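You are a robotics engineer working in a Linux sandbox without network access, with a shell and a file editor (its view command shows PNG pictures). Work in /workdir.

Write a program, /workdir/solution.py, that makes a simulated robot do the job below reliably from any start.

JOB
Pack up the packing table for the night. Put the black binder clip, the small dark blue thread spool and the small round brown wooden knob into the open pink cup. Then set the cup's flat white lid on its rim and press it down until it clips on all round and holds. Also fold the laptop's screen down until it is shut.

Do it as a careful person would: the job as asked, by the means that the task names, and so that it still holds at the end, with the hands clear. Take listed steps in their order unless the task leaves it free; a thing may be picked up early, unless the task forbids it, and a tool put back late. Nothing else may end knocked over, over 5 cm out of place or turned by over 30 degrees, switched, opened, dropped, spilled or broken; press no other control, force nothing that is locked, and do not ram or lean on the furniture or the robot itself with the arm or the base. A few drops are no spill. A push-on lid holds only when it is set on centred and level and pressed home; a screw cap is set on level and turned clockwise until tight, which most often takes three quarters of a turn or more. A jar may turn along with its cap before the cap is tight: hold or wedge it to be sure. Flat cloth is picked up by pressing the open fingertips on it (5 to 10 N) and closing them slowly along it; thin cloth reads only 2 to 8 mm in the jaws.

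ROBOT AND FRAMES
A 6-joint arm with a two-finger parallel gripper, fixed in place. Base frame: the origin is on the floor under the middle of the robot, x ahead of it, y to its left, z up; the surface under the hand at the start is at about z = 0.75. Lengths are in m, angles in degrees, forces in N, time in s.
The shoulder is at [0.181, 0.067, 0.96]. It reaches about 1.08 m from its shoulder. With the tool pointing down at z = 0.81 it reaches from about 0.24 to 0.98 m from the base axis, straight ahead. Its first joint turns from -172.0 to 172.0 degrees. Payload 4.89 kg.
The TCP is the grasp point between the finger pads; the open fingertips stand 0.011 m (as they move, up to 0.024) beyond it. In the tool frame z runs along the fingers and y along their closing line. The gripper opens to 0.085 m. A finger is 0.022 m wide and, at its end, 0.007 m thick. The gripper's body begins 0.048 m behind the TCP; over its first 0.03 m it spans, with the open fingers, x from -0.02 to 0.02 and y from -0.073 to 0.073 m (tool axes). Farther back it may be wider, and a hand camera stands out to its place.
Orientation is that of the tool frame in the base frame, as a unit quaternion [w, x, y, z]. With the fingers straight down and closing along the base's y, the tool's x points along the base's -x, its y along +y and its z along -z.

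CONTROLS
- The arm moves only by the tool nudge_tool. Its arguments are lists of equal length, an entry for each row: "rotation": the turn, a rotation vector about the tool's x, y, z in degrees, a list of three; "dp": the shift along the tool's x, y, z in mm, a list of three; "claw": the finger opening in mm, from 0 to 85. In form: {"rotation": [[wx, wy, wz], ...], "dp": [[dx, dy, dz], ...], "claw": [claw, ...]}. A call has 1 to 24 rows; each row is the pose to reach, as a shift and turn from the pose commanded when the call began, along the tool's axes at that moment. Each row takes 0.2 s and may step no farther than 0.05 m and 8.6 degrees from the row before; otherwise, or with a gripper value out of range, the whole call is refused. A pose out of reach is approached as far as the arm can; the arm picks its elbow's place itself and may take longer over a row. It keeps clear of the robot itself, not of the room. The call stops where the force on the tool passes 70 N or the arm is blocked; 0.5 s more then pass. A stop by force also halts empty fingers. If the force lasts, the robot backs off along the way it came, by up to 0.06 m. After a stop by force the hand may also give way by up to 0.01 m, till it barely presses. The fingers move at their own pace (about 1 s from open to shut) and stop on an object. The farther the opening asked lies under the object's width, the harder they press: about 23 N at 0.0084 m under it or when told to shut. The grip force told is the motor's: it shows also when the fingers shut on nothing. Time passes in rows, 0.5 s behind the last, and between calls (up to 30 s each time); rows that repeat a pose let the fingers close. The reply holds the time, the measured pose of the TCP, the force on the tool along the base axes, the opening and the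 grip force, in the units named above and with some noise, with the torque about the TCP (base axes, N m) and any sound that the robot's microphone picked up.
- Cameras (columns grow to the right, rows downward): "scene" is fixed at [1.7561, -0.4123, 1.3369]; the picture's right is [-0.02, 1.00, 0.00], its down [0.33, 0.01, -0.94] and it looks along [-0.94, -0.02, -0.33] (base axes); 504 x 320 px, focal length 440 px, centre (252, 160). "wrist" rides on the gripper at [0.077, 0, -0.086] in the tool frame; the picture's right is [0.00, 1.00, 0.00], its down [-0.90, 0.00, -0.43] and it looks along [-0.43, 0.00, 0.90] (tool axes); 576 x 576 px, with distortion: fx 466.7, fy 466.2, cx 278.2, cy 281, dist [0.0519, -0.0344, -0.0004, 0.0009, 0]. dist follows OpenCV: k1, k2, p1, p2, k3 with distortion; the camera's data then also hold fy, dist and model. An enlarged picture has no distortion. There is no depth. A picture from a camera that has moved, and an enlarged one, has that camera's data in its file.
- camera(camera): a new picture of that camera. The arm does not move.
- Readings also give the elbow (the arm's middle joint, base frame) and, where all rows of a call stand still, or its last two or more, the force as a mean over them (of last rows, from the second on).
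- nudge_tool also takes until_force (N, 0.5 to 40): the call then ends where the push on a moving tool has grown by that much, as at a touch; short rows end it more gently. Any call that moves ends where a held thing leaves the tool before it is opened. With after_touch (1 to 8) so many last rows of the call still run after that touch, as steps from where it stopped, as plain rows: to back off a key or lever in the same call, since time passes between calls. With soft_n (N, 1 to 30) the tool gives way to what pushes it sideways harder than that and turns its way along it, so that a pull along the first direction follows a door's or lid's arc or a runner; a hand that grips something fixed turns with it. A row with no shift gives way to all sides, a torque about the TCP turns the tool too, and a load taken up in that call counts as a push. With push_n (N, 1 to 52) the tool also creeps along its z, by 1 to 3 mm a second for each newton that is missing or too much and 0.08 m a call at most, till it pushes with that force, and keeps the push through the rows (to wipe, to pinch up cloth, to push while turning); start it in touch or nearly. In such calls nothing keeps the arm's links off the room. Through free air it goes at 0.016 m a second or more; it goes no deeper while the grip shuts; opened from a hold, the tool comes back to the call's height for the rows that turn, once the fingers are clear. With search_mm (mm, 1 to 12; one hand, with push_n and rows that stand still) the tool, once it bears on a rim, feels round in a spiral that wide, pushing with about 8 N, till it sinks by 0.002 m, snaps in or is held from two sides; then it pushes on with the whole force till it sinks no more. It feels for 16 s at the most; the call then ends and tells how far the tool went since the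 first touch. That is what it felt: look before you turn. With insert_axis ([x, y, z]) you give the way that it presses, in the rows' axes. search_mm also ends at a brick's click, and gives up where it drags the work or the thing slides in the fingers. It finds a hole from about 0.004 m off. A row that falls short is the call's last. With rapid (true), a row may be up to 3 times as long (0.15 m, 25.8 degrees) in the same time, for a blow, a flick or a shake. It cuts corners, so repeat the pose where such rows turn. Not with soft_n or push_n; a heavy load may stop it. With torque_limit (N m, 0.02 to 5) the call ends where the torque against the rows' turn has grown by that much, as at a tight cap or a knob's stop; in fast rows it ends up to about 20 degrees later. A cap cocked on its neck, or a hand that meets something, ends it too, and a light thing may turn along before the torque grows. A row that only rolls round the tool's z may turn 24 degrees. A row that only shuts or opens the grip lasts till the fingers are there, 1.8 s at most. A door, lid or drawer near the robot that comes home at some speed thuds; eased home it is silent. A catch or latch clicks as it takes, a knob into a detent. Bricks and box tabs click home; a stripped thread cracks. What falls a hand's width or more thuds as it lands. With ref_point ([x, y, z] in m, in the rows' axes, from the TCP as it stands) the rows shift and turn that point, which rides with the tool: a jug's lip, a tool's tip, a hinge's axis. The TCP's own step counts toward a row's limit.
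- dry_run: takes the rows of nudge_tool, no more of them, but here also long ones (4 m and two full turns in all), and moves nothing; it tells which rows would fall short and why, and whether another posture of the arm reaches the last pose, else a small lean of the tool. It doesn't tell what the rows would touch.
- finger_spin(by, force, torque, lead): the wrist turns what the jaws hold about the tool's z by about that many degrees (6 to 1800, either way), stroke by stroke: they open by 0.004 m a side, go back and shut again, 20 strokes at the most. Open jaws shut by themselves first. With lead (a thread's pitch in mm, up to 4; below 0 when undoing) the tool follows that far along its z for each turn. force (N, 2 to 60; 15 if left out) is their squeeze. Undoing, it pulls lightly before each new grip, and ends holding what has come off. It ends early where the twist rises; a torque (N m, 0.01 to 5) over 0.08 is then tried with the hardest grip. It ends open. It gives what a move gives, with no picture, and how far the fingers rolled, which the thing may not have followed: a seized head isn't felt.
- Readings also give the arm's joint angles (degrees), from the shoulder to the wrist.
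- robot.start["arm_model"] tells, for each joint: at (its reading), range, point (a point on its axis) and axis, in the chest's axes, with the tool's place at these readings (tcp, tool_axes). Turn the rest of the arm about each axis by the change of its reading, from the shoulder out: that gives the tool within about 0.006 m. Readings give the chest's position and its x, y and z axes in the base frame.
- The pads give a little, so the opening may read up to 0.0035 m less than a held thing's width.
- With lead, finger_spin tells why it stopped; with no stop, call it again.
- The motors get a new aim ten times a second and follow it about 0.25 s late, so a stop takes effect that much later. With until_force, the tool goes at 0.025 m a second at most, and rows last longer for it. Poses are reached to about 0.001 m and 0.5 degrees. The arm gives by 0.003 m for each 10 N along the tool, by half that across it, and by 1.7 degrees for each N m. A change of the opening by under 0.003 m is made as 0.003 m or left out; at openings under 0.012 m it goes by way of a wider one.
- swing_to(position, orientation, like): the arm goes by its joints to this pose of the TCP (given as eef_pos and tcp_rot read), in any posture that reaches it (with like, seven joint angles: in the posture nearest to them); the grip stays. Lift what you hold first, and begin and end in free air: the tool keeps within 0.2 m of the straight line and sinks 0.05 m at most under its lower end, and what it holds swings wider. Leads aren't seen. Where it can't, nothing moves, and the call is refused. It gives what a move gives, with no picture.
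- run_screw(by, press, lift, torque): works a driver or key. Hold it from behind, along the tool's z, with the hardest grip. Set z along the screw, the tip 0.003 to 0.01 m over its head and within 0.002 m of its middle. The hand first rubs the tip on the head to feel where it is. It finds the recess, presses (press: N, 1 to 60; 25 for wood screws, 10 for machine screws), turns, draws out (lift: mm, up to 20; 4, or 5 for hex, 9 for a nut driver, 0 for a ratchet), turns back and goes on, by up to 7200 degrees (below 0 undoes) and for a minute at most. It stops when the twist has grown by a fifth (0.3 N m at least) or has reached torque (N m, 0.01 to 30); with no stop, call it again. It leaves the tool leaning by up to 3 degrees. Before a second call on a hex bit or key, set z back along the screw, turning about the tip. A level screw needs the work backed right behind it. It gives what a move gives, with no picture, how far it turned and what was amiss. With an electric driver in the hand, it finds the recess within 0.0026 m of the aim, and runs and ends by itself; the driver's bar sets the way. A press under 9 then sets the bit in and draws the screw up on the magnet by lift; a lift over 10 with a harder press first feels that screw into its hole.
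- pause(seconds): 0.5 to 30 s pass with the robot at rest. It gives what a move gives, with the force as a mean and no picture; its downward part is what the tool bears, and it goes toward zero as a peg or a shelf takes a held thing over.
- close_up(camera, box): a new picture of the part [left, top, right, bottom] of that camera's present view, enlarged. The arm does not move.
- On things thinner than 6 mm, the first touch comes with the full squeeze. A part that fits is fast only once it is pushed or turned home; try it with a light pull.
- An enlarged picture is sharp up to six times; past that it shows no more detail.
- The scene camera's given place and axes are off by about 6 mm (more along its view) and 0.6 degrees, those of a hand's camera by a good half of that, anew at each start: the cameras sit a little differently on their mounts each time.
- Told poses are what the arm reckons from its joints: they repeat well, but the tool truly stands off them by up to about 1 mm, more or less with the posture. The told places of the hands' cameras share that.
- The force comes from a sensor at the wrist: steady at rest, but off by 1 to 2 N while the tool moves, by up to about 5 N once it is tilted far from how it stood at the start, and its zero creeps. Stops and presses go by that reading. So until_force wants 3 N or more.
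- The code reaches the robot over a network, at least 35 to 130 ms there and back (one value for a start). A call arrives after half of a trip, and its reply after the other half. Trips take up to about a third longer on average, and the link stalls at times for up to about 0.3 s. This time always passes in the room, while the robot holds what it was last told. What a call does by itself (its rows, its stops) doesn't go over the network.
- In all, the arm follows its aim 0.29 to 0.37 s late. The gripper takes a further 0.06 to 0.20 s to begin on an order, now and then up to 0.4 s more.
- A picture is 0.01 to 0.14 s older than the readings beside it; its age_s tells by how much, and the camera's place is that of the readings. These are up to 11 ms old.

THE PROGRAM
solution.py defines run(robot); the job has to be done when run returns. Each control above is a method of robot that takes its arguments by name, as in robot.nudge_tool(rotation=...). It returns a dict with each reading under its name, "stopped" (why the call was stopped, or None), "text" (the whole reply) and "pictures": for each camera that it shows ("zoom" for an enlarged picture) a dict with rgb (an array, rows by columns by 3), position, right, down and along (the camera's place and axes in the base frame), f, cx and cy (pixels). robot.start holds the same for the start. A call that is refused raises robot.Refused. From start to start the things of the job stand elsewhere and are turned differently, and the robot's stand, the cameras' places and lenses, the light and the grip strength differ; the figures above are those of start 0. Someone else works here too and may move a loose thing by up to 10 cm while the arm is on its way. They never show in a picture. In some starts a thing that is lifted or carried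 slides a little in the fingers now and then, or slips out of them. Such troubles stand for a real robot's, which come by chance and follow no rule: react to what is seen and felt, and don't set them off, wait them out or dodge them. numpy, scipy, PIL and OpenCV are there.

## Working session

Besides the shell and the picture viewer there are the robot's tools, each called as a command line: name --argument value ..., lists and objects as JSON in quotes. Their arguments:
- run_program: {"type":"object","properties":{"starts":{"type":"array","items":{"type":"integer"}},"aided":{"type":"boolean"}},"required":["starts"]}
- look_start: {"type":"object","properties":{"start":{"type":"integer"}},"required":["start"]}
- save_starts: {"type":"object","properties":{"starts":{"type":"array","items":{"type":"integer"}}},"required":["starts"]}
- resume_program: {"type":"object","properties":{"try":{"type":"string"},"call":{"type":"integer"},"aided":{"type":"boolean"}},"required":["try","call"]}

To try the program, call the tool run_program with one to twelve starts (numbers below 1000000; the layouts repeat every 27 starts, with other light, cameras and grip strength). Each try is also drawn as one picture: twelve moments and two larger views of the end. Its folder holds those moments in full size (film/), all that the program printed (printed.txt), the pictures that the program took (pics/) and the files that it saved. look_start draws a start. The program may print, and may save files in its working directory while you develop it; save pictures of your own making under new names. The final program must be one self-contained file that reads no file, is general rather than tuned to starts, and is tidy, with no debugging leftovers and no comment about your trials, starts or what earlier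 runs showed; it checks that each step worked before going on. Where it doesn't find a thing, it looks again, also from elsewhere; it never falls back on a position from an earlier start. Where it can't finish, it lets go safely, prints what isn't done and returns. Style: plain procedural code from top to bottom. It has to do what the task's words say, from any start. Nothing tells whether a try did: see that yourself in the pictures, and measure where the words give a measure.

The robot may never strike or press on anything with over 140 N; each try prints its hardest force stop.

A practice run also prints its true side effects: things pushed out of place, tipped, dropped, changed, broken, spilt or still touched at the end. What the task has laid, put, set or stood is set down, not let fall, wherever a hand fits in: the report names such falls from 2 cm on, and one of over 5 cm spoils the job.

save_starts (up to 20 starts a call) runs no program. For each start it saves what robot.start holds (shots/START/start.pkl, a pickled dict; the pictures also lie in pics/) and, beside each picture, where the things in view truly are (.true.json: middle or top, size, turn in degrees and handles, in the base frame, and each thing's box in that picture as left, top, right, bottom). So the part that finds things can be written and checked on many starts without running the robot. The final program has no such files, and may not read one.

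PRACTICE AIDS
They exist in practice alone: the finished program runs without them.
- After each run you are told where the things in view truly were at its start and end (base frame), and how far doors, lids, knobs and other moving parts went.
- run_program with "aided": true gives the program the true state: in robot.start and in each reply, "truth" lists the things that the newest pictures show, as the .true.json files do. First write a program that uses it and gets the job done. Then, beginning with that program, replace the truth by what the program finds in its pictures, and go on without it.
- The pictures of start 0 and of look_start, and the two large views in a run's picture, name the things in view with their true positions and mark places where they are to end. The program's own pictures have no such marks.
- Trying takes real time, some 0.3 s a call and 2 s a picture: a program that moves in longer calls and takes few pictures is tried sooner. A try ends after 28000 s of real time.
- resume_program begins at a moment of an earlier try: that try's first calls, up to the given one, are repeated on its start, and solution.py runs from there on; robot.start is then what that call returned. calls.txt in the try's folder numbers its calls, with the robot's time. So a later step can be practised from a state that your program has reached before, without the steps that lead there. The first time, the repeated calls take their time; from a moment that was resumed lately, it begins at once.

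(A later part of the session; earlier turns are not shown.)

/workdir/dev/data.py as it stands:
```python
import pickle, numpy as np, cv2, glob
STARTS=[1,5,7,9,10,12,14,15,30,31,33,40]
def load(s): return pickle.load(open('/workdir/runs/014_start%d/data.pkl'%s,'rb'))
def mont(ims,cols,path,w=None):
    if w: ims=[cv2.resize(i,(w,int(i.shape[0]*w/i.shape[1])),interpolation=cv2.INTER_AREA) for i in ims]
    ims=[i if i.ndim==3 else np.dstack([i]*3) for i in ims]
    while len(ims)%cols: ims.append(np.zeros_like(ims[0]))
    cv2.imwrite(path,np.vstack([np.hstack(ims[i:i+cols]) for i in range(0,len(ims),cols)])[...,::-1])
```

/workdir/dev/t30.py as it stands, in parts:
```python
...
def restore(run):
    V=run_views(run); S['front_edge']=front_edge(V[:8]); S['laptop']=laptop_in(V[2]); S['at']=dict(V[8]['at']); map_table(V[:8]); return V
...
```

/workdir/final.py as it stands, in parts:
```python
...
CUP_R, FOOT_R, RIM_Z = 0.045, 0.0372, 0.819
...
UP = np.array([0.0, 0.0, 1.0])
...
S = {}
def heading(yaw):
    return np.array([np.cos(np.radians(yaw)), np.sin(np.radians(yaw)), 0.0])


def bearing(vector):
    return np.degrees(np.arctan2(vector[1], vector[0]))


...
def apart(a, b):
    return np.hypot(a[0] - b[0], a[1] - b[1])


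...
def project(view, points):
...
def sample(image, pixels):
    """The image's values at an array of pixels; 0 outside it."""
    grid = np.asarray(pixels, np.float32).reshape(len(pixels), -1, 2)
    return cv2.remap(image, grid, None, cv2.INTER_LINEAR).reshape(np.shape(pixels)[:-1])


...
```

run_program --starts '[96,108,109,110,111,112,113,114,115,116]' --aided true

```text
start 96: the program ran to its end; ended at 270 s after 156 calls; force stops 0; side effects: none; picture: runs/058_start96/film.png
truly, at the start (base frame, m): binder clip middle [0.387, 0.045, 0.758], turned -145.0 degrees; dessert cup middle [0.435, -0.757, 0.785], turned -81.0 degrees; thread spool middle [0.509, -0.037, 0.765], turned 164.0 degrees; drawer knob middle [0.255, -0.796, 0.762], turned 0.0 degrees; laptop lid middle [0.507, -0.387, 0.853], turned to 128.0 degrees (shut 0.0, open 135.0); tape packet middle [-0.09, -0.8, 0.947], turned 172.0 degrees
truly, at the end (base frame, m): dessert cup middle [0.437, -0.759, 0.785], turned -79.0 degrees; laptop lid middle [0.682, -0.348, 0.768], turned to -0.0 degrees (shut 0.0, open 135.0); laptop middle [0.68, -0.349, 0.757], turned 102.0 degrees; swing tag middle [0.6, -0.09, 0.75], turned -85.0 degrees; tag punch middle [0.835, -0.02, 0.779], turned -90.0 degrees; swing tag middle [0.6, -0.028, 0.75], turned -91.0 degrees; swing tag middle [0.6, 0.034, 0.75], turned -92.0 degrees; crumpled tissue middle [0.622, -0.685, 0.77], turned -160.0 degrees
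truly, parts that move: laptop lid turns from 0 (shut) to 135 (open) degrees: 128 at the start, -0 to 128 on the way, -0 at the end
found clip:14 spool:2 knob:1 cup:1 lid:2 True
  31 pick clip True [-54, 0, 0] w 0.0319
  39 release_in_cup clip True [-63, 0, 0] w 0.0401
  50 pick spool True [0, 0, 0] w 0.0256
  58 release_in_cup spool True [-64, 0, 0] w 0.0336
  69 pick knob True [-75, 0, 0] w 0.0268
  ! 74 release_in_cup stopped in row 16: the force on the tool  [0.4293, -0.7453, 0.8047] w 0.0268
  77 release_in_cup knob True [-64, 0, 0] w 0.0352
lid None
  96 pick_lid True [-56, 8, 0] w 0.0844
lid [ 1.3 -1.  64.  -0.2 -0.1]
  ! 122 press_lid  ['heard: snap'] [0.4376, -0.7584, 0.8459] w 0.0
  123 press_lid True [-64, 0, 0] w 0.0
lid [-0.1 -0.7 62.9 -0.3 -0.2]
  149 swing_screen True [2, 7, -77] w 0.0851
The table is packed up.
t 269.7 cpu 19 calls 156 pics 23

start 108: the program ran to its end; ended at 315 s after 190 calls; force stops 0; side effects: none; picture: runs/058_start108/film.png
truly, at the start (base frame, m): binder clip middle [0.376, -0.229, 0.758], turned -110.0 degrees; dessert cup middle [0.513, -0.846, 0.785], turned 92.0 degrees; thread spool middle [0.485, -0.159, 0.765], turned 65.0 degrees; drawer knob middle [0.52, -0.728, 0.762], turned 84.0 degrees; laptop lid middle [0.557, -0.437, 0.853], turned to 128.0 degrees (shut 0.0, open 135.0)
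truly, at the end (base frame, m): dessert cup middle [0.514, -0.847, 0.785], turned 92.0 degrees; laptop lid middle [0.734, -0.399, 0.768], turned to -0.0 degrees (shut 0.0, open 135.0); laptop middle [0.732, -0.4, 0.757], turned 102.0 degrees; tag punch lever middle [0.879, -0.07, 0.886], turned to -0.0 degrees (shut 0.0, open 48.0); swing tag middle [0.65, -0.14, 0.75], turned -85.0 degrees; tag punch middle [0.885, -0.07, 0.779], turned -90.0 degrees; swing tag middle [0.65, -0.078, 0.75], turned -91.0 degrees; paper cup middle [0.86, -0.73, 0.798], turned 180.0 degrees; swing tag middle [0.65, -0.016, 0.75], turned -92.0 degrees; crumpled tissue middle [0.672, -0.735, 0.77], turned -160.0 degrees
truly, parts that move: laptop lid turns from 0 (shut) to 135 (open) degrees: 128 at the start, -0 to 128 on the way, -0 at the end; tag punch lever turns from 0 (shut) to 48 (open) degrees: -0 at the start, -0 to -0 on the way, -0 at the end
found clip:14 spool:1 knob:2 cup:2 lid:3 True
  31 pick clip True [-21, 10, 0] w 0.0321
  39 release_in_cup clip True [-62, 20, 0] w 0.0399
  50 pick spool True [-15, 0, 0] w 0.0264
  58 release_in_cup spool True [-61, 18, -1] w 0.0345
  69 pick knob True [-60, 0, 0] w 0.0267
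  76 release_in_cup knob True [-62, 20, 0] w 0.0348
lid None
  95 pick_lid True [-56, 8, 0] w 0.0852
  ! 96 seat_lid stopped in row 7: the held thing left th  [0.4394, -0.7087, 0.8209] w 0.0753
lid None
  131 pick_lid True [6, 8, 0] w 0.0849
lid [ 0.9 -0.6 65.9 -0.1 -0.1]
  ! 156 press_lid  ['heard: snap'] [0.5169, -0.8501, 0.8481] w 0.0
  157 press_lid True [-61, 16, 0] w 0.0
lid [ 0.  -0.3 64.5 -0.1 -0.1]
  183 swing_screen True [3, 7, -77] w 0.0852
The table is packed up.
t 314.9 cpu 29 calls 190 pics 29

start 109: the program ran to its end; ended at 288 s after 171 calls; force stops 0; side effects: none; picture: runs/058_start109/film.png
truly, at the start (base frame, m): binder clip middle [0.504, -0.077, 0.758], turned -174.0 degrees; dessert cup middle [0.532, -0.802, 0.785], turned 97.0 degrees; thread spool middle [0.476, -0.469, 0.765], turned -106.0 degrees; drawer knob middle [0.324, -0.892, 0.762], turned 29.0 degrees; laptop lid middle [0.557, -0.487, 0.853], turned to 128.0 degrees (shut 0.0, open 135.0)
truly, at the end (base frame, m): dessert cup middle [0.534, -0.805, 0.785], turned 97.0 degrees; laptop lid middle [0.732, -0.449, 0.768], turned to -0.0 degrees (shut 0.0, open 135.0); laptop middle [0.73, -0.449, 0.757], turned 102.0 degrees; tag punch lever middle [0.879, -0.12, 0.886], turned to -0.0 degrees (shut 0.0, open 48.0); swing tag middle [0.65, -0.19, 0.75], turned -85.0 degrees; tag punch middle [0.885, -0.12, 0.779], turned -90.0 degrees; swing tag middle [0.65, -0.128, 0.75], turned -91.0 degrees; paper cup middle [0.86, -0.78, 0.798], turned 180.0 degrees; swing tag middle [0.65, -0.066, 0.75], turned -92.0 degrees; crumpled tissue middle [0.672, -0.785, 0.77], turned -160.0 degrees
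truly, parts that move: laptop lid turns from 0 (shut) to 135 (open) degrees: 128 at the start, -0 to 128 on the way, -0 at the end; snap press ram slides from 0 (shut) to 60 (open) mm: -0 at the start, -0 to -0 on the way, -0 at the end; tag punch lever turns from 0 (shut) to 48 (open) degrees: -0 at the start, -0 to -0 on the way, -0 at the end; snap press lever turns from 0 (shut) to 55 (open) degrees: -0 at the start, -0 to -0 on the way, -0 at the end
found clip:17 spool:0 knob:1 cup:1 lid:0 True
  32 pick clip False [-81, -10, 15] w 0.058
  42 pick clip True [-87, 0, 0] w 0.0319
  ! 48 release_in_cup stopped in row 7: the force on the tool   [0.5329, -0.804, 0.8465] w 0.0319
  ! 52 release_in_cup stopped in row 6: the force on the tool   [0.5372, -0.8108, 0.8488] w 0.0319
  58 release_in_cup clip True [-60, 12, 0] w 0.0399
  69 pick spool True [-15, 30, 0] w 0.0269
  76 release_in_cup spool True [-60, 14, 0] w 0.0349
  87 pick knob True [-75, 10, 0] w 0.0273
  94 release_in_cup knob True [-60, 14, 0] w 0.0357
lid None
  113 pick_lid True [-34, 8, 0] w 0.0848
lid [ 0.7 -1.4 64.   0.2  0.2]
  ! 137 press_lid  ['heard: snap'] [0.5366, -0.8098, 0.8477] w 0.0
  138 press_lid True [-60, 12, 0] w 0.0
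lid [ 0.2  0.  62.7  0.2  0.1]
  164 swing_screen True [2, 7, -77] w 0.0853
The table is packed up.
t 287.7 cpu 19 calls 171 pics 25

start 110: the program ran to its end; ended at 364 s after 220 calls; force stops 0; side effects: none; picture: runs/058_start110/film.png
truly, at the start (base frame, m): binder clip middle [0.416, -0.094, 0.758], turned 0.0 degrees; dessert cup middle [0.475, -0.823, 0.785], turned 38.0 degrees; thread spool middle [0.355, -0.22, 0.765], turned -24.0 degrees; drawer knob middle [0.378, -0.859, 0.762], turned 25.0 degrees; laptop lid middle [0.557, -0.437, 0.853], turned to 128.0 degrees (shut 0.0, open 135.0); snap press lever middle [0.801, 0.12, 1.1], turned to -0.0 degrees (shut 0.0, open 55.0); tag punch lever middle [0.879, -0.07, 0.886], turned to -0.0 degrees (shut 0.0, open 48.0); snap press ram middle [0.83, 0.12, 0.888], slid to -0.0 (shut 0.0, open 0.06); swing tag middle [0.65, -0.078, 0.75], turned -91.0 degrees; swing tag middle [0.65, -0.016, 0.75], turned -92.0 degrees; swing tag middle [0.65, -0.14, 0.75], turned -85.0 degrees; badge press lever middle [0.801, 0.3, 1.1], turned to -0.0 degrees (shut 0.0, open 55.0); snap stud middle [0.663, 0.093, 0.755], turned 180.0 degrees; snap stud middle [0.697, 0.093, 0.755], turned 180.0 degrees; stud dish middle [0.68, 0.11, 0.756], turned 180.0 degrees; snap stud middle [0.663, 0.127, 0.755], turned 180.0 degrees
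truly, at the end (base frame, m): dessert cup middle [0.477, -0.825, 0.785], turned 38.0 degrees; laptop lid middle [0.732, -0.398, 0.768], turned to -0.0 degrees (shut 0.0, open 135.0); laptop middle [0.73, -0.399, 0.757], turned 102.0 degrees; tag punch lever middle [0.879, -0.07, 0.886], turned to -0.0 degrees (shut 0.0, open 48.0); swing tag middle [0.65, -0.14, 0.75], turned -85.0 degrees; tag punch middle [0.885, -0.07, 0.779], turned -90.0 degrees; swing tag middle [0.65, -0.078, 0.75], turned -91.0 degrees; paper cup middle [0.86, -0.73, 0.798], turned -180.0 degrees; swing tag middle [0.65, -0.016, 0.75], turned -92.0 degrees; crumpled tissue middle [0.672, -0.735, 0.77], turned -160.0 degrees
truly, parts that move: laptop lid turns from 0 (shut) to 135 (open) degrees: 128 at the start, -0 to 128 on the way, -0 at the end; snap press lever turns from 0 (shut) to 55 (open) degrees: -0 at the start, -0 to -0 on the way, -0 at the end; tag punch lever turns from 0 (shut) to 48 (open) degrees: -0 at the start, -0 to -0 on the way, -0 at the end; snap press ram slides from 0 (shut) to 60 (open) mm: -0 at the start, -0 to -0 on the way, -0 at the end; badge press lever turns from 0 (shut) to 55 (open) degrees: -0 at the start, -0 to -0 on the way, -0 at the end
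found clip:17 spool:3 knob:4 cup:3 lid:2 True
  31 pick clip True [-90, 10, 0] w 0.032
  ! 32 carry_to_cup stopped in row 9: the held thing left th  [0.4042, -0.2378, 0.8574] w 0.0
  36 search clip True [-35, 0, 0] w 0.0848
  44 pick clip False [-84, 10, 0] w 0.0583
  54 pick clip True [-54, 10, 0] w 0.032
  62 release_in_cup clip True [-64, 12, 0] w 0.0409
  73 pick spool True [-30, 0, 0] w 0.0268
  ! 79 release_in_cup stopped in row 15: the force on the tool  [0.48, -0.8295, 0.8078] w 0.0259
  82 release_in_cup spool True [-63, 12, 0] w 0.034
  93 pick knob True [-30, 9, 0] w 0.0275
  ! 98 release_in_cup stopped in row 13: the force on the tool  [0.4697, -0.8105, 0.8247] w 0.0272
  104 release_in_cup knob True [-63, 12, 0] w 0.0353
lid None
  123 pick_lid True [-56, 8, 0] w 0.0848
  ! 124 seat_lid stopped in row 7: the held thing left th  [0.4066, -0.6851, 0.8242] w 0.0749
lid None
  160 pick_lid True [-18, 8, 0] w 0.0851
lid [ 0.7 -1.9 65.7 -0.3 -0.2]
  ! 187 press_lid  ['heard: snap'] [0.4813, -0.8313, 0.8479] w 0.0
  188 press_lid True [-63, 10, 0] w 0.0
lid [-0.3 -0.1 64.2 -0.3 -0.1]
  213 swing_screen True [3, 6, -77] w 0.0851
The table is packed up.
t 364.2 cpu 33 calls 220 pics 33

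start 111: the program ran to its end; ended at 271 s after 165 calls; force stops 0; side effects: none; picture: runs/058_start111/film.png
truly, at the start (base frame, m): binder clip middle [0.334, -0.012, 0.758], turned 109.0 degrees; dessert cup middle [0.554, -0.788, 0.785], turned 178.0 degrees; thread spool middle [0.451, -0.464, 0.765], turned -95.0 degrees; drawer knob middle [0.407, -0.875, 0.762], turned 166.0 degrees; laptop lid middle [0.557, -0.437, 0.853], turned to 128.0 degrees (shut 0.0, open 135.0); swing tag middle [0.65, -0.14, 0.75], turned -85.0 degrees; swing tag middle [0.65, -0.078, 0.75], turned -91.0 degrees; swing tag middle [0.65, -0.016, 0.75], turned -92.0 degrees; tag punch lever middle [0.879, -0.07, 0.886], turned to -0.0 degrees (shut 0.0, open 48.0)
truly, at the end (base frame, m): dessert cup middle [0.555, -0.792, 0.785], turned 176.0 degrees; laptop lid middle [0.731, -0.4, 0.768], turned to -0.0 degrees (shut 0.0, open 135.0); laptop middle [0.729, -0.401, 0.757], turned 102.0 degrees; tag punch lever middle [0.879, -0.07, 0.886], turned to -0.0 degrees (shut 0.0, open 48.0); tag punch middle [0.885, -0.07, 0.779], turned -90.0 degrees; swing tag middle [0.65, -0.078, 0.75], turned -91.0 degrees; paper cup middle [0.86, -0.73, 0.798], turned 180.0 degrees; swing tag middle [0.65, -0.016, 0.75], turned -92.0 degrees; crumpled tissue middle [0.672, -0.735, 0.77], turned -160.0 degrees
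truly, parts that move: laptop lid turns from 0 (shut) to 135 (open) degrees: 128 at the start, -0 to 128 on the way, -0 at the end; tag punch lever turns from 0 (shut) to 48 (open) degrees: -0 at the start, -0 to -0 on the way, -0 at the end
found clip:13 spool:1 knob:4 cup:4 lid:4 True
  32 pick clip True [-162, 10, 0] w 0.032
  40 release_in_cup clip True [-58, 12, 0] w 0.0408
  51 pick spool True [-30, 20, 0] w 0.0248
  58 release_in_cup spool True [-58, 12, 0] w 0.0332
  69 pick knob True [-75, 10, 0] w 0.0276
  76 release_in_cup knob True [-58, 12, 0] w 0.036
lid None
  95 pick_lid True [-56, 8, 0] w 0.0848
lid [ 0.  -1.  66.7 -1.3 -3.4]
  119 nudge_lid None [-13, 0, 0] w 0.0852
lid [ 3.1 -1.6 64.3 -0.1  0.4]
  ! 131 press_lid  ['heard: snap'] [0.5585, -0.7971, 0.8477] w 0.0
  132 press_lid True [-58, 10, 0] w 0.0
lid [-0.4 -0.  63.1 -0.1  0.5]
  158 swing_screen True [2, 7, -77] w 0.0852
The table is packed up.
t 270.7 cpu 19 calls 165 pics 24

start 112: the program ran to its end; ended at 293 s after 173 calls; force stops 0; side effects: none; picture: runs/058_start112/film.png
truly, at the start (base frame, m): binder clip middle [0.484, -0.171, 0.758], turned 46.0 degrees; dessert cup middle [0.557, -0.838, 0.785], turned 92.0 degrees; thread spool middle [0.367, -0.462, 0.765], turned -61.0 degrees; drawer knob middle [0.538, -0.715, 0.762], turned -150.0 degrees; laptop lid middle [0.557, -0.487, 0.853], turned to 128.0 degrees (shut 0.0, open 135.0)
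truly, at the end (base frame, m): dessert cup middle [0.561, -0.841, 0.785], turned 94.0 degrees; laptop lid middle [0.732, -0.447, 0.768], turned to -0.0 degrees (shut 0.0, open 135.0); laptop middle [0.73, -0.448, 0.757], turned 102.0 degrees; tag punch lever middle [0.879, -0.12, 0.886], turned to -0.0 degrees (shut 0.0, open 48.0); swing tag middle [0.65, -0.19, 0.75], turned -85.0 degrees; tag punch middle [0.885, -0.12, 0.779], turned -90.0 degrees; swing tag middle [0.65, -0.128, 0.75], turned -91.0 degrees; paper cup middle [0.86, -0.78, 0.798], turned -180.0 degrees; swing tag middle [0.65, -0.066, 0.75], turned -92.0 degrees; crumpled tissue middle [0.672, -0.785, 0.77], turned -160.0 degrees
truly, parts that move: laptop lid turns from 0 (shut) to 135 (open) degrees: 128 at the start, -0 to 128 on the way, -0 at the end; snap press lever turns from 0 (shut) to 55 (open) degrees: -0 at the start, -0 to -0 on the way, -0 at the end; tag punch lever turns from 0 (shut) to 48 (open) degrees: -0 at the start, -0 to -0 on the way, -0 at the end; snap press ram slides from 0 (shut) to 60 (open) mm: -0 at the start, -0 to -0 on the way, -0 at the end
found clip:17 spool:1 knob:2 cup:2 lid:2 True
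  31 pick clip True [-45, 20, 0] w 0.0319
  39 release_in_cup clip True [-44, 24, 0] w 0.0395
  ! 48 pick stopped in row 14: the force on the tool  [0.3687, -0.4627, 0.7937] w 0.0585
  52 pick spool False [-60, 0, 0] w 0.0581
  62 pick spool True [-30, 10, 0] w 0.0258
  70 release_in_cup spool True [-44, 24, 0] w 0.0334
  81 pick knob True [45, 10, 0] w 0.027
  ! 86 release_in_cup stopped in row 12: the force on the tool  [0.5473, -0.8274, 0.8248] w 0.027
  92 release_in_cup knob True [-44, 24, 0] w 0.0353
lid None
  111 pick_lid True [-56, 8, 0] w 0.0847
lid [ 2.   0.2 65.8 -0.2  0.3]
  ! 139 press_lid  ['heard: snap'] [0.5627, -0.8415, 0.8486] w 0.0
  140 press_lid True [-59, 20, 0] w 0.0
lid [-0.2 -0.5 64.5 -0.2  0.4]
  166 swing_screen True [2, 6, -77] w 0.0851
The table is packed up.
t 293.0 cpu 19 calls 173 pics 25

start 113: the program ran to its end; ended at 262 s after 161 calls; force stops 0; side effects: none; picture: runs/058_start113/film.png
truly, at the start (base frame, m): binder clip middle [0.586, -0.116, 0.758], turned 108.0 degrees; dessert cup middle [0.462, -0.759, 0.785], turned 164.0 degrees; thread spool middle [0.436, -0.421, 0.765], turned 84.0 degrees; drawer knob middle [0.352, -0.624, 0.762], turned 171.0 degrees; laptop lid middle [0.607, -0.387, 0.853], turned to 128.0 degrees (shut 0.0, open 135.0); vest box middle [0.01, -0.798, 0.897], turned -179.0 degrees
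truly, at the end (base frame, m): dessert cup middle [0.463, -0.761, 0.785], turned 165.0 degrees; laptop lid middle [0.785, -0.348, 0.768], turned to -0.0 degrees (shut 0.0, open 135.0); laptop middle [0.783, -0.348, 0.757], turned 102.0 degrees; tag punch lever middle [0.929, -0.02, 0.886], turned to -0.0 degrees (shut 0.0, open 48.0); swing tag middle [0.7, -0.09, 0.75], turned -85.0 degrees; tag punch middle [0.935, -0.02, 0.779], turned -90.0 degrees; swing tag middle [0.7, -0.028, 0.75], turned -91.0 degrees; paper cup middle [0.91, -0.68, 0.798], turned -180.0 degrees; swing tag middle [0.7, 0.034, 0.75], turned -92.0 degrees; crumpled tissue middle [0.722, -0.685, 0.77], turned -160.0 degrees
truly, parts that move: laptop lid turns from 0 (shut) to 135 (open) degrees: 128 at the start, -0 to 128 on the way, -0 at the end; tag punch lever turns from 0 (shut) to 48 (open) degrees: -0 at the start, -0 to -0 on the way, -0 at the end; snap press ram slides from 0 (shut) to 60 (open) mm: -0 at the start, -0 to -0 on the way, -0 at the end; snap press lever turns from 0 (shut) to 55 (open) degrees: -0 at the start, -0 to -0 on the way, -0 at the end
found clip:19 spool:4 knob:1 cup:2 lid:3 True
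  31 pick clip True [18, 0, 0] w 0.032
  39 release_in_cup clip True [-62, 0, 0] w 0.0409
  50 pick spool True [-45, 0, 0] w 0.0268
  ! 55 release_in_cup stopped in row 16: the force on the tool  [0.4688, -0.7705, 0.8092] w 0.0268
  58 release_in_cup spool True [-62, 1, 0] w 0.0347
  69 pick knob True [-60, 0, 0] w 0.0268
  ! 74 release_in_cup stopped in row 12: the force on the tool  [0.4565, -0.7467, 0.8253] w 0.0268
  ! 78 release_in_cup stopped in row 16: the force on the tool  [0.4684, -0.7702, 0.8052] w 0.0268
  81 release_in_cup knob True [-62, 0, 0] w 0.0353
lid None
  100 pick_lid True [-56, 8, 0] w 0.0851
lid [ 1.1 -0.7 65.1 -0.2 -0. ]
  ! 127 press_lid  ['heard: snap'] [0.464, -0.7601, 0.8463] w 0.0
  128 press_lid True [-62, 0, 0] w 0.0
lid [-0.1 -0.3 63.9 -0.2 -0. ]
  154 swing_screen True [2, 7, -77] w 0.0851
The table is packed up.
t 262.0 cpu 17 calls 161 pics 23

start 114: the program ran to its end; ended at 289 s after 157 calls; force stops 0; side effects: none; picture: runs/058_start114/film.png
truly, at the start (base frame, m): binder clip middle [0.342, 0.047, 0.758], turned -93.0 degrees; dessert cup middle [0.521, -0.749, 0.785], turned 19.0 degrees; thread spool middle [0.503, -0.094, 0.765], turned -170.0 degrees; drawer knob middle [0.405, -0.74, 0.762], turned 149.0 degrees; laptop lid middle [0.557, -0.387, 0.853], turned to 128.0 degrees (shut 0.0, open 135.0); lid middle [0.42, -0.63, 0.755], turned 180.0 degrees
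truly, at the end (base frame, m): dessert cup middle [0.525, -0.753, 0.785], turned 21.0 degrees; laptop lid middle [0.733, -0.348, 0.768], turned to -0.0 degrees (shut 0.0, open 135.0); laptop middle [0.731, -0.349, 0.757], turned 102.0 degrees; tag punch lever middle [0.879, -0.02, 0.886], turned to -0.0 degrees (shut 0.0, open 48.0); swing tag middle [0.65, -0.09, 0.75], turned -85.0 degrees; tag punch middle [0.885, -0.02, 0.779], turned -90.0 degrees; swing tag middle [0.65, -0.028, 0.75], turned -91.0 degrees; paper cup middle [0.86, -0.68, 0.798], turned -180.0 degrees; swing tag middle [0.65, 0.034, 0.75], turned -92.0 degrees; crumpled tissue middle [0.672, -0.685, 0.77], turned -160.0 degrees
truly, parts that move: laptop lid turns from 0 (shut) to 135 (open) degrees: 128 at the start, -0 to 128 on the way, -0 at the end; tag punch lever turns from 0 (shut) to 48 (open) degrees: -0 at the start, -0 to -0 on the way, -0 at the end
  28 search clip True [-90, 0, 0] w 0.0851
found clip:15 spool:4 knob:1 cup:1 lid:3 True
  35 pick clip True [-3, -10, 0] w 0.032
  43 release_in_cup clip True [-58, 2, 0] w 0.0399
  54 pick spool True [-15, 0, 0] w 0.0251
  62 release_in_cup spool True [-58, 2, 0] w 0.0333
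  73 pick knob True [-60, 0, 0] w 0.0271
  80 release_in_cup knob True [-59, 2, 0] w 0.0356
lid None
  99 pick_lid True [-57, 8, 0] w 0.0851
lid [ 1.  -1.9 65.9 -0.3  0. ]
  ! 123 press_lid  ['heard: snap'] [0.5249, -0.7533, 0.8466] w 0.0
  124 press_lid True [-59, 0, 0] w 0.0
lid [ 0.1  0.1 64.6 -0.4  0. ]
  150 swing_screen True [2, 7, -77] w 0.0851
The table is packed up.
t 288.5 cpu 18 calls 157 pics 24

start 115: the program ran to its end; ended at 354 s after 201 calls; force stops 0; side effects: none; picture: runs/058_start115/film.png
truly, at the start (base frame, m): binder clip middle [0.362, 0.127, 0.758], turned 42.0 degrees; dessert cup middle [0.407, -0.767, 0.785], turned 24.0 degrees; thread spool middle [0.451, -0.231, 0.765], turned 141.0 degrees; drawer knob middle [0.342, -0.622, 0.762], turned -78.0 degrees; laptop lid middle [0.557, -0.387, 0.853], turned to 128.0 degrees (shut 0.0, open 135.0); lid middle [0.42, -0.63, 0.755], turned 180.0 degrees
truly, at the end (base frame, m): dessert cup middle [0.409, -0.771, 0.785], turned 24.0 degrees; laptop lid middle [0.732, -0.349, 0.768], turned to -0.0 degrees (shut 0.0, open 135.0); laptop middle [0.73, -0.349, 0.757], turned 102.0 degrees; tag punch lever middle [0.879, -0.02, 0.886], turned to -0.0 degrees (shut 0.0, open 48.0); swing tag middle [0.65, -0.09, 0.75], turned -85.0 degrees; tag punch middle [0.885, -0.02, 0.779], turned -90.0 degrees; swing tag middle [0.65, -0.028, 0.75], turned -91.0 degrees; paper cup middle [0.86, -0.68, 0.798], turned 180.0 degrees; swing tag middle [0.65, 0.034, 0.75], turned -92.0 degrees; crumpled tissue middle [0.672, -0.685, 0.77], turned -160.0 degrees
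truly, parts that move: laptop lid turns from 0 (shut) to 135 (open) degrees: 128 at the start, -0 to 128 on the way, -0 at the end; snap press lever turns from 0 (shut) to 55 (open) degrees: -0 at the start, -0 to -0 on the way, -0 at the end; badge die tray slides from 0 (shut) to 80 (open) mm: 0 at the start, 0 to 0 on the way, 0 at the end; tag punch lever turns from 0 (shut) to 48 (open) degrees: -0 at the start, -0 to -0 on the way, -0 at the end; snap press ram slides from 0 (shut) to 60 (open) mm: -0 at the start, -0 to -0 on the way, -0 at the end
found clip:16 spool:2 knob:1 cup:0 lid:1 True
  32 pick clip True [-51, 0, 1] w 0.032
  41 release_in_cup clip True [-65, 0, 0] w 0.0408
  52 pick spool True [-30, 30, 0] w 0.0264
  ! 58 release_in_cup stopped in row 16: the force on the tool  [0.4127, -0.7793, 0.8114] w 0.026
  61 release_in_cup spool True [-65, 0, 0] w 0.034
  72 pick knob True [-15, 0, 0] w 0.0264
  ! 77 release_in_cup stopped in row 13: the force on the tool  [0.4011, -0.7555, 0.8228] w 0.0264
  80 release_in_cup knob True [-65, 0, 0] w 0.0348
lid None
  99 pick_lid True [-56, 8, 0] w 0.0844
  107 put_down None [-65, 12, 1] w 0.0852
lid None
  143 pick_lid True [-65, 8, 0] w 0.0852
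lid [ 1.  -0.7 66.1  0.1  0. ]
  ! 167 press_lid  ['heard: snap'] [0.4088, -0.7708, 0.8468] w 0.0
  168 press_lid True [-65, 0, 0] w 0.0
lid [ 0.   0.  64.6 -0.   0. ]
  194 swing_screen True [2, 7, -77] w 0.0852
The table is packed up.
t 353.5 cpu 29 calls 201 pics 30

start 116: the program ran to its end; ended at 377 s after 227 calls; force stops 0; side effects: none; picture: runs/058_start116/film.png
truly, at the start (base frame, m): binder clip middle [0.427, 0.085, 0.758], turned -22.0 degrees; dessert cup middle [0.495, -0.801, 0.785], turned -74.0 degrees; thread spool middle [0.543, -0.216, 0.765], turned 167.0 degrees; drawer knob middle [0.511, -0.682, 0.762], turned 99.0 degrees; laptop lid middle [0.557, -0.437, 0.853], turned to 128.0 degrees (shut 0.0, open 135.0)
truly, at the end (base frame, m): dessert cup middle [0.497, -0.805, 0.785], turned -73.0 degrees; laptop lid middle [0.733, -0.398, 0.768], turned to -0.0 degrees (shut 0.0, open 135.0); laptop middle [0.731, -0.398, 0.757], turned 102.0 degrees; tag punch lever middle [0.879, -0.07, 0.886], turned to -0.0 degrees (shut 0.0, open 48.0); swing tag middle [0.65, -0.14, 0.75], turned -85.0 degrees; tag punch middle [0.885, -0.07, 0.779], turned -90.0 degrees; swing tag middle [0.65, -0.078, 0.75], turned -91.0 degrees; paper cup middle [0.86, -0.73, 0.798], turned 180.0 degrees; swing tag middle [0.65, -0.016, 0.75], turned -92.0 degrees; crumpled tissue middle [0.672, -0.735, 0.77], turned -160.0 degrees
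truly, parts that move: laptop lid turns from 0 (shut) to 135 (open) degrees: 128 at the start, -0 to 128 on the way, -0 at the end; snap press lever turns from 0 (shut) to 55 (open) degrees: -0 at the start, -0 to -0 on the way, -0 at the end; snap press ram slides from 0 (shut) to 60 (open) mm: -0 at the start, -0 to -0 on the way, -0 at the end; badge die tray slides from 0 (shut) to 80 (open) mm: 0 at the start, 0 to 0 on the way, 0 at the end; tag punch lever turns from 0 (shut) to 48 (open) degrees: -0 at the start, -0 to -0 on the way, -0 at the end
found clip:15 spool:2 knob:2 cup:2 lid:4 True
  31 pick clip True [69, 10, 0] w 0.032
  39 release_in_cup clip True [-62, 10, 0] w 0.0408
  50 pick spool True [-60, 0, 0] w 0.0268
  58 release_in_cup spool True [-62, 10, 0] w 0.0348
  69 pick knob True [30, 0, 0] w 0.0268
  76 release_in_cup knob True [-61, 11, 0] w 0.0352
lid None
  95 pick_lid True [-56, 8, 0] w 0.084
  ! 96 seat_lid stopped in row 8: the held thing left th  [0.4216, -0.6656, 0.8406] w 0.0772
lid None
  132 pick_lid True [-62, 8, 0] w 0.0844
lid None
  169 pick_lid True [-61, 8, 0] w 0.0844
lid [ 1.3 -2.1 64.5 -0.5 -0.1]
  ! 193 press_lid  ['heard: snap'] [0.5013, -0.8125, 0.8475] w 0.0
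  194 press_lid True [-62, 8, 0] w 0.0
lid [-0.2 -0.3 63.7 -0.4 -0.2]
  220 swing_screen True [2, 7, -77] w 0.0852
The table is packed up.
t 376.7 cpu 39 calls 227 pics 35
```

```bash
cd /workdir; ls runs | tail -12; cat dev/t50.py; cat dev/t30.py | head -40; sed -n 95,112p runs/058_start115/calls.txt | cut -c1-220; sed -n 128,146p runs/058_start116/calls.txt | cut -c1-220
```

```text
056_start95
057_start90
058_start108
058_start109
058_start110
058_start111
058_start112
058_start113
058_start114
058_start115
058_start116
058_start96
"""montage of views: t50.py cols width run:n,n ..."""
from off import *
cols,w=int(sys.argv[1]),int(sys.argv[2]); ims=[]
for spec in sys.argv[3:]:
    run,ns=spec.split(':'); d=pickle.load(open(glob.glob('/workdir/runs/%s/data.pkl'%run)[0],'rb'))
    for x in d:
        if str(x['n']) in ns.split(','):
            im=cv2.resize(x['pic']['rgb'],(w,w),interpolation=cv2.INTER_AREA); cv2.putText(im,'%s %d %s'%(run,x['n'],x['tag']),(3,15),0,0.45,(255,255,0),1); ims.append(im)
while len(ims)%cols: ims.append(ims[0]*0)
cv2.imwrite('/tmp/m.png',np.vstack([np.hstack(ims[i:i+cols]) for i in range(0,len(ims),cols)])[...,::-1])
from off import *
def restore(run):
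    V=run_views(run); S['front_edge']=front_edge(V[:8]); S['laptop']=laptop_in(V[2]); S['at']=dict(V[8]['at']); map_table(V[:8]); return V
if __name__=='__main__':
  for run in sys.argv[1:]:
    V=restore(run)
    for v in V:
        if v['tag']!='close_cup': continue
        S['at']=dict(v['at']); lid=lid_on_rim(v)
        if lid is None or np.hypot(*lid[3:])<0.026: continue
        axes = lid_axes(lid); offset = at_height(lid, TABLE_Z) - S['at']['cup']
        low = heading(bearing(offset + 0.1 * axes[:, 2])); edge = lid[:3] + axes @ (LID_R * low + 0.004 * UP)
        length = max(offset @ low, 0.0015) + 0.005
        tool = fingertip_tool(np.array([edge + 0.025 * low, edge - length * low]))
        c=np.array(v['T']['dessert cup']['centre']); d=v['T']['lid']['centre']-c
        print(run,v['n'],'true',np.round(1000*d[:2]),'%.0f'%bearing(d),'est',np.round(1000*offset[:2]),'low %.0f'%bearing(low),'len %.0f'%(1000*length),'edge z %.4f'%edge[2],'yaw %.0f lean %.0f'%(bearing(-tool[:,0]),lean_of(tool)))
95 167.2 s nudge_tool
96 169.1 s nudge_tool
97 170.1 s nudge_tool
98 172.1 s nudge_tool
99 173.5 s nudge_tool
100 176.0 s nudge_tool
101 178.4 s nudge_tool
102 179.4 s nudge_tool
103 179.5 s camera
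104 183.2 s nudge_tool
105 187.2 s nudge_tool
106 188.8 s nudge_tool
107 190.8 s nudge_tool
108 191.7 s nudge_tool
109 192.7 s nudge_tool
110 193.9 s nudge_tool
111 195.2 s nudge_tool
112 196.6 s nudge_tool
128 215.5 s nudge_tool
129 217.3 s nudge_tool
130 218.2 s nudge_tool
131 219.4 s nudge_tool
132 220.7 s nudge_tool
133 223.3 s nudge_tool
134 224.3 s nudge_tool
135 225.2 s nudge_tool
136 226.3 s nudge_tool
137 227.5 s nudge_tool
138 228.8 s nudge_tool
139 231.0 s nudge_tool
140 231.8 s nudge_tool
141 231.9 s camera
142 234.8 s nudge_tool
143 235.6 s nudge_tool
144 235.7 s camera
145 238.5 s nudge_tool
146 239.4 s nudge_tool
```

View /workdir/runs/058_start115/film.png

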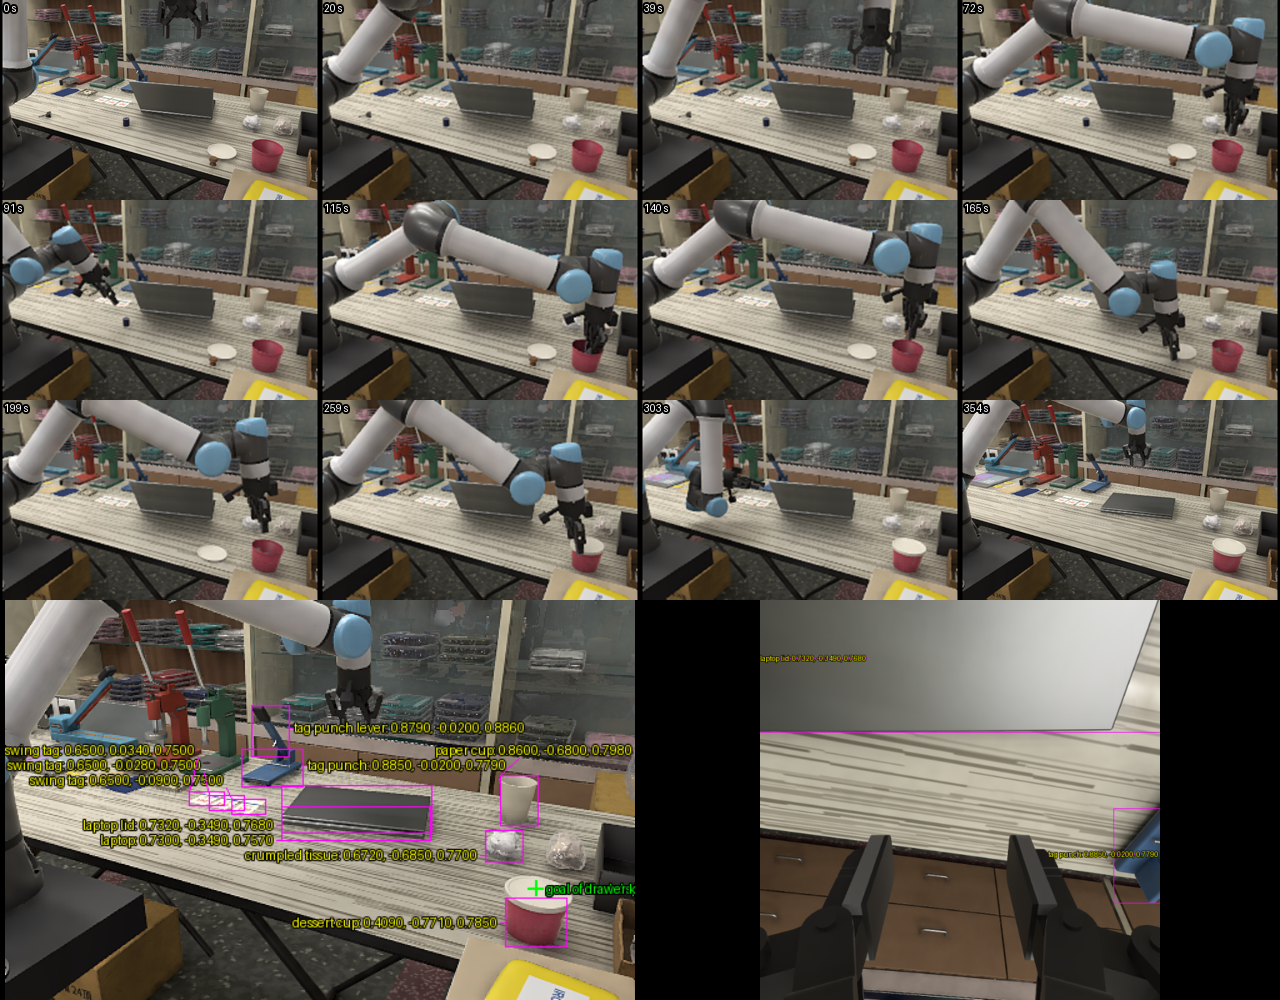

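```bash
cd /workdir/dev && python t50.py 3 480 058_start115:103 058_start115:162,150,151,149,148,147,152 058_start116:136,137,141,144 && cat > /tmp/a.py <<'E'
import sys; sys.path.insert(0,'/workdir/dev')
from off import *
import t30
for run in ['058_start115','058_start116']:
    V=t30.restore(run)
    for v in V:
        if v['tag']=='seat_lid':
            S['at']=dict(v['at']); cup=S['at']['cup']
            ways = np.array([heading(bearing(v['eye'] - cup) + turn) for turn in range(-60, 61, 10)])
            wall = np.vstack([cup + (FOOT_R + 0.1 * z) * ways + z * UP for z in (0.005, 0.015, 0.025)])
            on, off = (np.mean(sample(v['red'], project(v, points)) > 0.25) for points in (wall, cup + (FOOT_R + 0.005) * ways))
            print(run,v['n'],on,off,cup,v['T'].get('dessert cup',{}).get('centre'), np.round(sample(v['red'], project(v, wall)),2), np.round(sample(v['red'], project(v, cup + (FOOT_R + 0.005) * ways)),2))
    print([(v['n'],v['tag']) for v in V])
E
python /tmp/a.py
```

```text
058_start115 103 0.7435897435897436 0.3076923076923077 [ 0.42 -0.77  0.75] [0.407, -0.767, 0.785] [0.02 0.06 0.06 0.13 0.43 0.64 0.55 0.61 0.66 0.66 0.6  0.57 0.58 0.01 0.02 0.17 0.48 0.46 0.67 0.6  0.67 0.66 0.71 0.6  0.6  0.61 0.02 0.03 0.17 0.54 0.59 0.64 0.62 0.68 0.72 0.65 0.66 0.64 0.61] [0.02 0.05 0.08 0.05 0.04 0.08 0.06 0.06 0.2  0.47 0.54 0.43 0.41]
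058_start115 147 1.0 0.0 [ 0.41 -0.77  0.75] [0.407, -0.767, 0.785] [0.43 0.38 0.46 0.44 0.62 0.57 0.62 0.63 0.59 0.56 0.42 0.34 0.3  0.38 0.49 0.51 0.5  0.7  0.58 0.64 0.66 0.68 0.51 0.45 0.38 0.32 0.38 0.46 0.59 0.62 0.65 0.64 0.68 0.75 0.65 0.58 0.5  0.41 0.35] [0.06 0.08 0.04 0.04 0.06 0.05 0.05 0.07 0.06 0.07 0.07 0.07 0.04]
[(3, 'survey'), (6, 'survey'), (9, 'survey'), (12, 'survey'), (15, 'survey'), (18, 'survey'), (21, 'survey'), (24, 'survey'), (28, 'close_look'), (37, 'carry_to_cup'), (45, 'close_look'), (48, 'close_look'), (56, 'carry_to_cup'), (65, 'close_look'), (68, 'close_look'), (75, 'carry_to_cup'), (84, 'close_look'), (87, 'close_cup'), (90, 'close_look'), (103, 'seat_lid'), (115, 'close_cup'), (118, 'close_cup'), (121, 'close_cup'), (124, 'close_look'), (127, 'close_look'), (134, 'close_look'), (147, 'seat_lid'), (160, 'close_cup'), (171, 'close_cup'), (176, None)]
058_start116 173 0.8974358974358975 0.0 [ 0.5  -0.8   0.75] [0.495, -0.801, 0.785] [0.26 0.38 0.36 0.44 0.54 0.53 0.72 0.54 0.64 0.56 0.41 0.33 0.2  0.31 0.35 0.49 0.47 0.57 0.57 0.64 0.67 0.61 0.54 0.13 0.11 0.11 0.44 0.4  0.5  0.51 0.65 0.62 0.64 0.7  0.69 0.61 0.33 0.36 0.37] [0.05 0.05 0.04 0.05 0.07 0.05 0.11 0.05 0.05 0.06 0.07 0.05 0.03]
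[(3, 'survey'), (6, 'survey'), (9, 'survey'), (12, 'survey'), (15, 'survey'), (18, 'survey'), (21, 'survey'), (24, 'survey'), (27, 'close_look'), (35, 'carry_to_cup'), (43, 'close_look'), (46, 'close_look'), (54, 'carry_to_cup'), (62, 'close_look'), (65, 'close_look'), (72, 'carry_to_cup'), (80, 'close_look'), (83, 'close_cup'), (86, 'close_look'), (104, 'close_cup'), (107, 'close_cup'), (110, 'close_cup'), (113, 'close_look'), (116, 'close_look'), (123, 'close_look'), (141, 'close_cup'), (144, 'close_cup'), (147, 'close_cup'), (150, 'close_look'), (153, 'close_look'), (160, 'close_look'), (173, 'seat_lid'), (186, 'close_cup'), (197, 'close_cup'), (202, None)]
```

View /tmp/m.png

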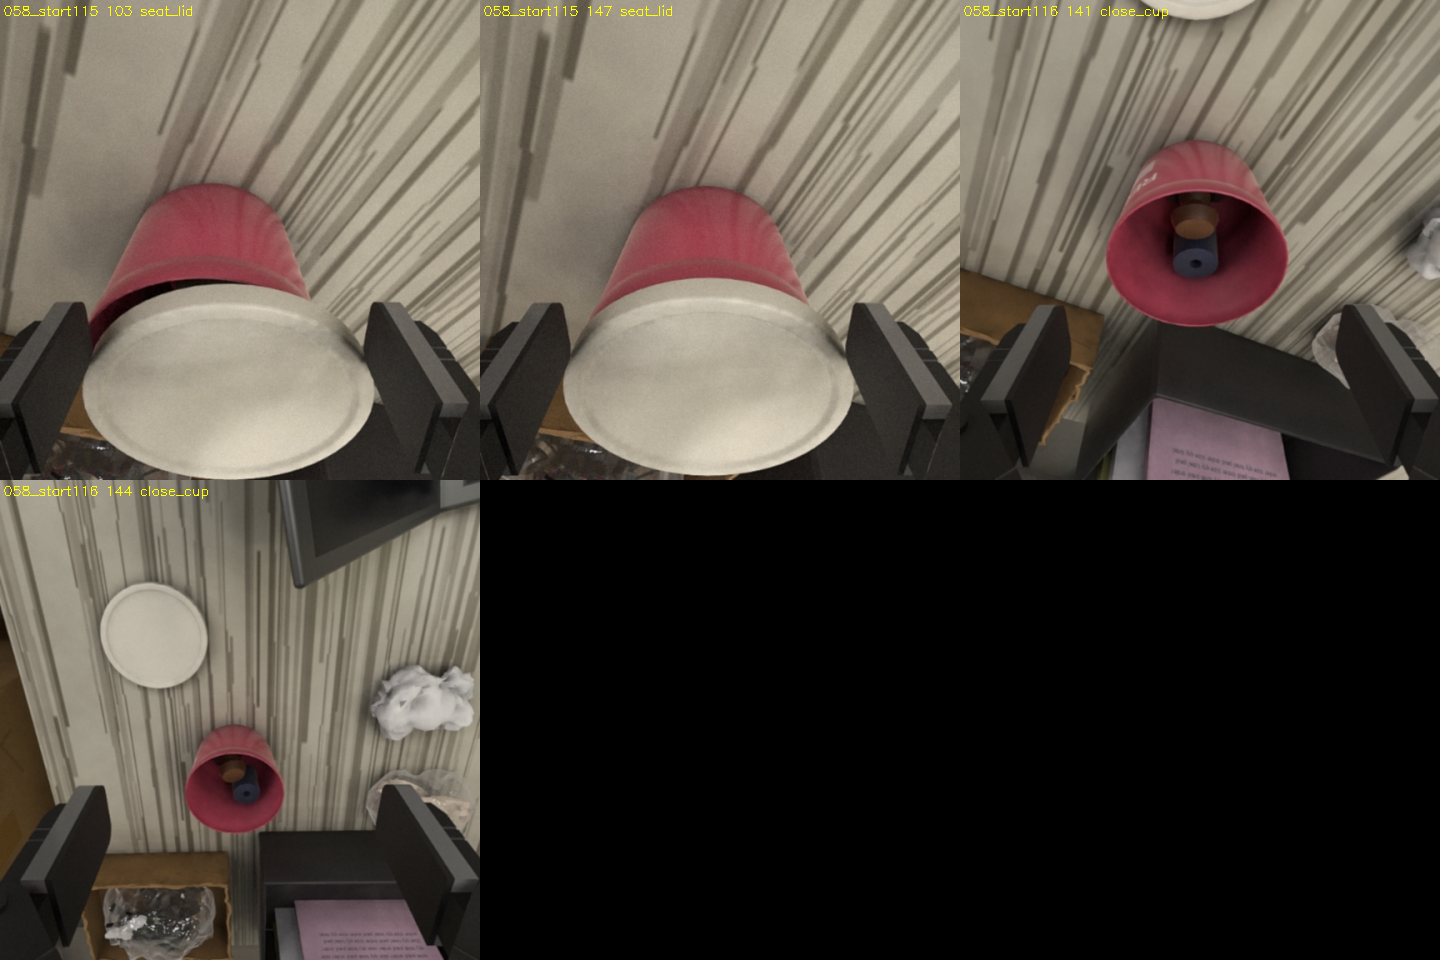

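```bash
cd /workdir/dev && cat off.py | head -50; cat > /tmp/a.py <<'E'
import sys; sys.path.insert(0,'/workdir/dev')
from off import *
for f in sorted(glob.glob('/workdir/runs/05[128]_*/data.pkl')):
    d=pickle.load(open(f,'rb')); T={}
    out=[]
    for a,b in zip(d,d[1:]):
        t=[x for x in a['truth'] if x['name']=='dessert cup']
        if t and 'cup' in b['at'] and 'cup' in a['at'] and not np.allclose(a['at']['cup'],b['at']['cup']):
            e=1000*apart(b['at']['cup'],t[0]['centre'])
            if e>2.5: out.append('%d %s %.1f (was %.1f)'%(a['n'],a['tag'],e,1000*apart(a['at']['cup'],t[0]['centre'])))
    print(f.split('/')[-2],out)
E
python /tmp/a.py; python t50.py 2 576 058_start115:87,90
```

```text
import sys, time; sys.path.insert(0,'/workdir/dev')
from data import *
for f in sorted(glob.glob('/workdir/src/*.py')): exec(compile(open(f).read(),f,'exec'))
np.set_printoptions(precision=2,suppress=True,linewidth=200)
CLIP_PROFILE=((-0.010,0),(-0.008,0.016),(0.005,0.0125),(0.010,0.002))
def tip_length(w): return np.sqrt(0.0575**2-(0.037-(0.0853-w)/2)**2)-0.033
NAMES={'clip':'binder clip','spool':'thread spool','knob':'drawer knob','cup':'dessert cup','lid':'lid'}
def views_of(s,cal=False):
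    d=load(s); S.clear(); S['fallen']=set(); S['front_edge']=0; S['laptop']=None; S['camera_place']=np.array([.077,0,-.086]); S['mount']=np.zeros(8) if cal else pickle.load(open('/workdir/dev/mounts8.pkl','rb'))[s]
    V=[make_view(x['pic'],x['p'],x['R'],x['w']) for x in d]
    T={}
    for x in d:
        for t in x['truth']: T.setdefault(t['name'],t)
    for x,v in zip(d,V):
        T=dict(T,**{t['name']:t for t in x['truth']}); v['T']=T; v['rgb']=x['pic']['rgb']; v['tag']=x['tag']
    return V
def true_pos(v,n):
    t=v['T'][NAMES[n]]; c=np.array(t['centre'])
    if n=='clip': c=c-0.015*heading(t['yaw']+90)
    return c
def run_views(name):
    d=pickle.load(open(glob.glob('/workdir/runs/%s/**/data.pkl'%name,recursive=True)[0],'rb'))
    S.clear(); S.update(front_edge=0,camera_place=d[-1]['place'],mount=d[-1]['mount'],fallen=set(),laptop=None,room=np.ones((1,1))); V=[]; T={}
    for x in d:
        v=make_view(x['pic'],x['p'],x['R'],x['w']); T=dict(T,**{t['name']:t for t in x['truth']})
        v.update(T=T,rgb=x['pic']['rgb'],tag=x['tag'],n=x['n'],p=x['p'],R=x['R'],w=x['w'],at=x['at'],held=x.get('held')); V.append(v)
    return V
def lab(v,im=None):
    im=(v['rgb'] if im is None else im).copy(); cv2.putText(im,'%d %s'%(v['n'],v['tag']),(5,25),0,0.8,(255,255,0),2); return im
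051_start38 ['88 close_look 2.7 (was 0.8)']
051_start57 []
051_start59 []
051_start62 []
051_start63 []
051_start64 []
051_start65 []
051_start66 []
052_start64 ['86 close_look 3.0 (was 1.3)']
052_start67 []
052_start68 []
052_start69 []
052_start81 []
052_start82 []
052_start83 []
052_start84 []
052_start85 []
052_start86 []
058_start108 ['83 close_cup 4.0 (was 1.3)', '86 close_look 4.1 (was 4.0)']
058_start109 []
058_start110 ['114 close_look 3.7 (was 1.3)', '144 close_look 3.0 (was 1.6)', '151 close_look 2.7 (was 3.0)']
058_start111 ['83 close_cup 2.5 (was 2.0)']
058_start112 ['102 close_look 3.1 (was 1.0)']
058_start113 ['65 close_look 2.6 (was 0.6)']
058_start114 ['90 close_look 3.6 (was 1.4)']
058_start115 ['90 close_look 8.4 (was 0.9)', '127 close_look 2.6 (was 0.7)', '134 close_look 3.3 (was 2.6)']
058_start116 ['86 close_look 2.7 (was 1.2)', '116 close_look 2.7 (was 1.0)', '153 close_look 3.0 (was 0.8)', '160 close_look 2.6 (was 3.0)']
058_start96 []
```

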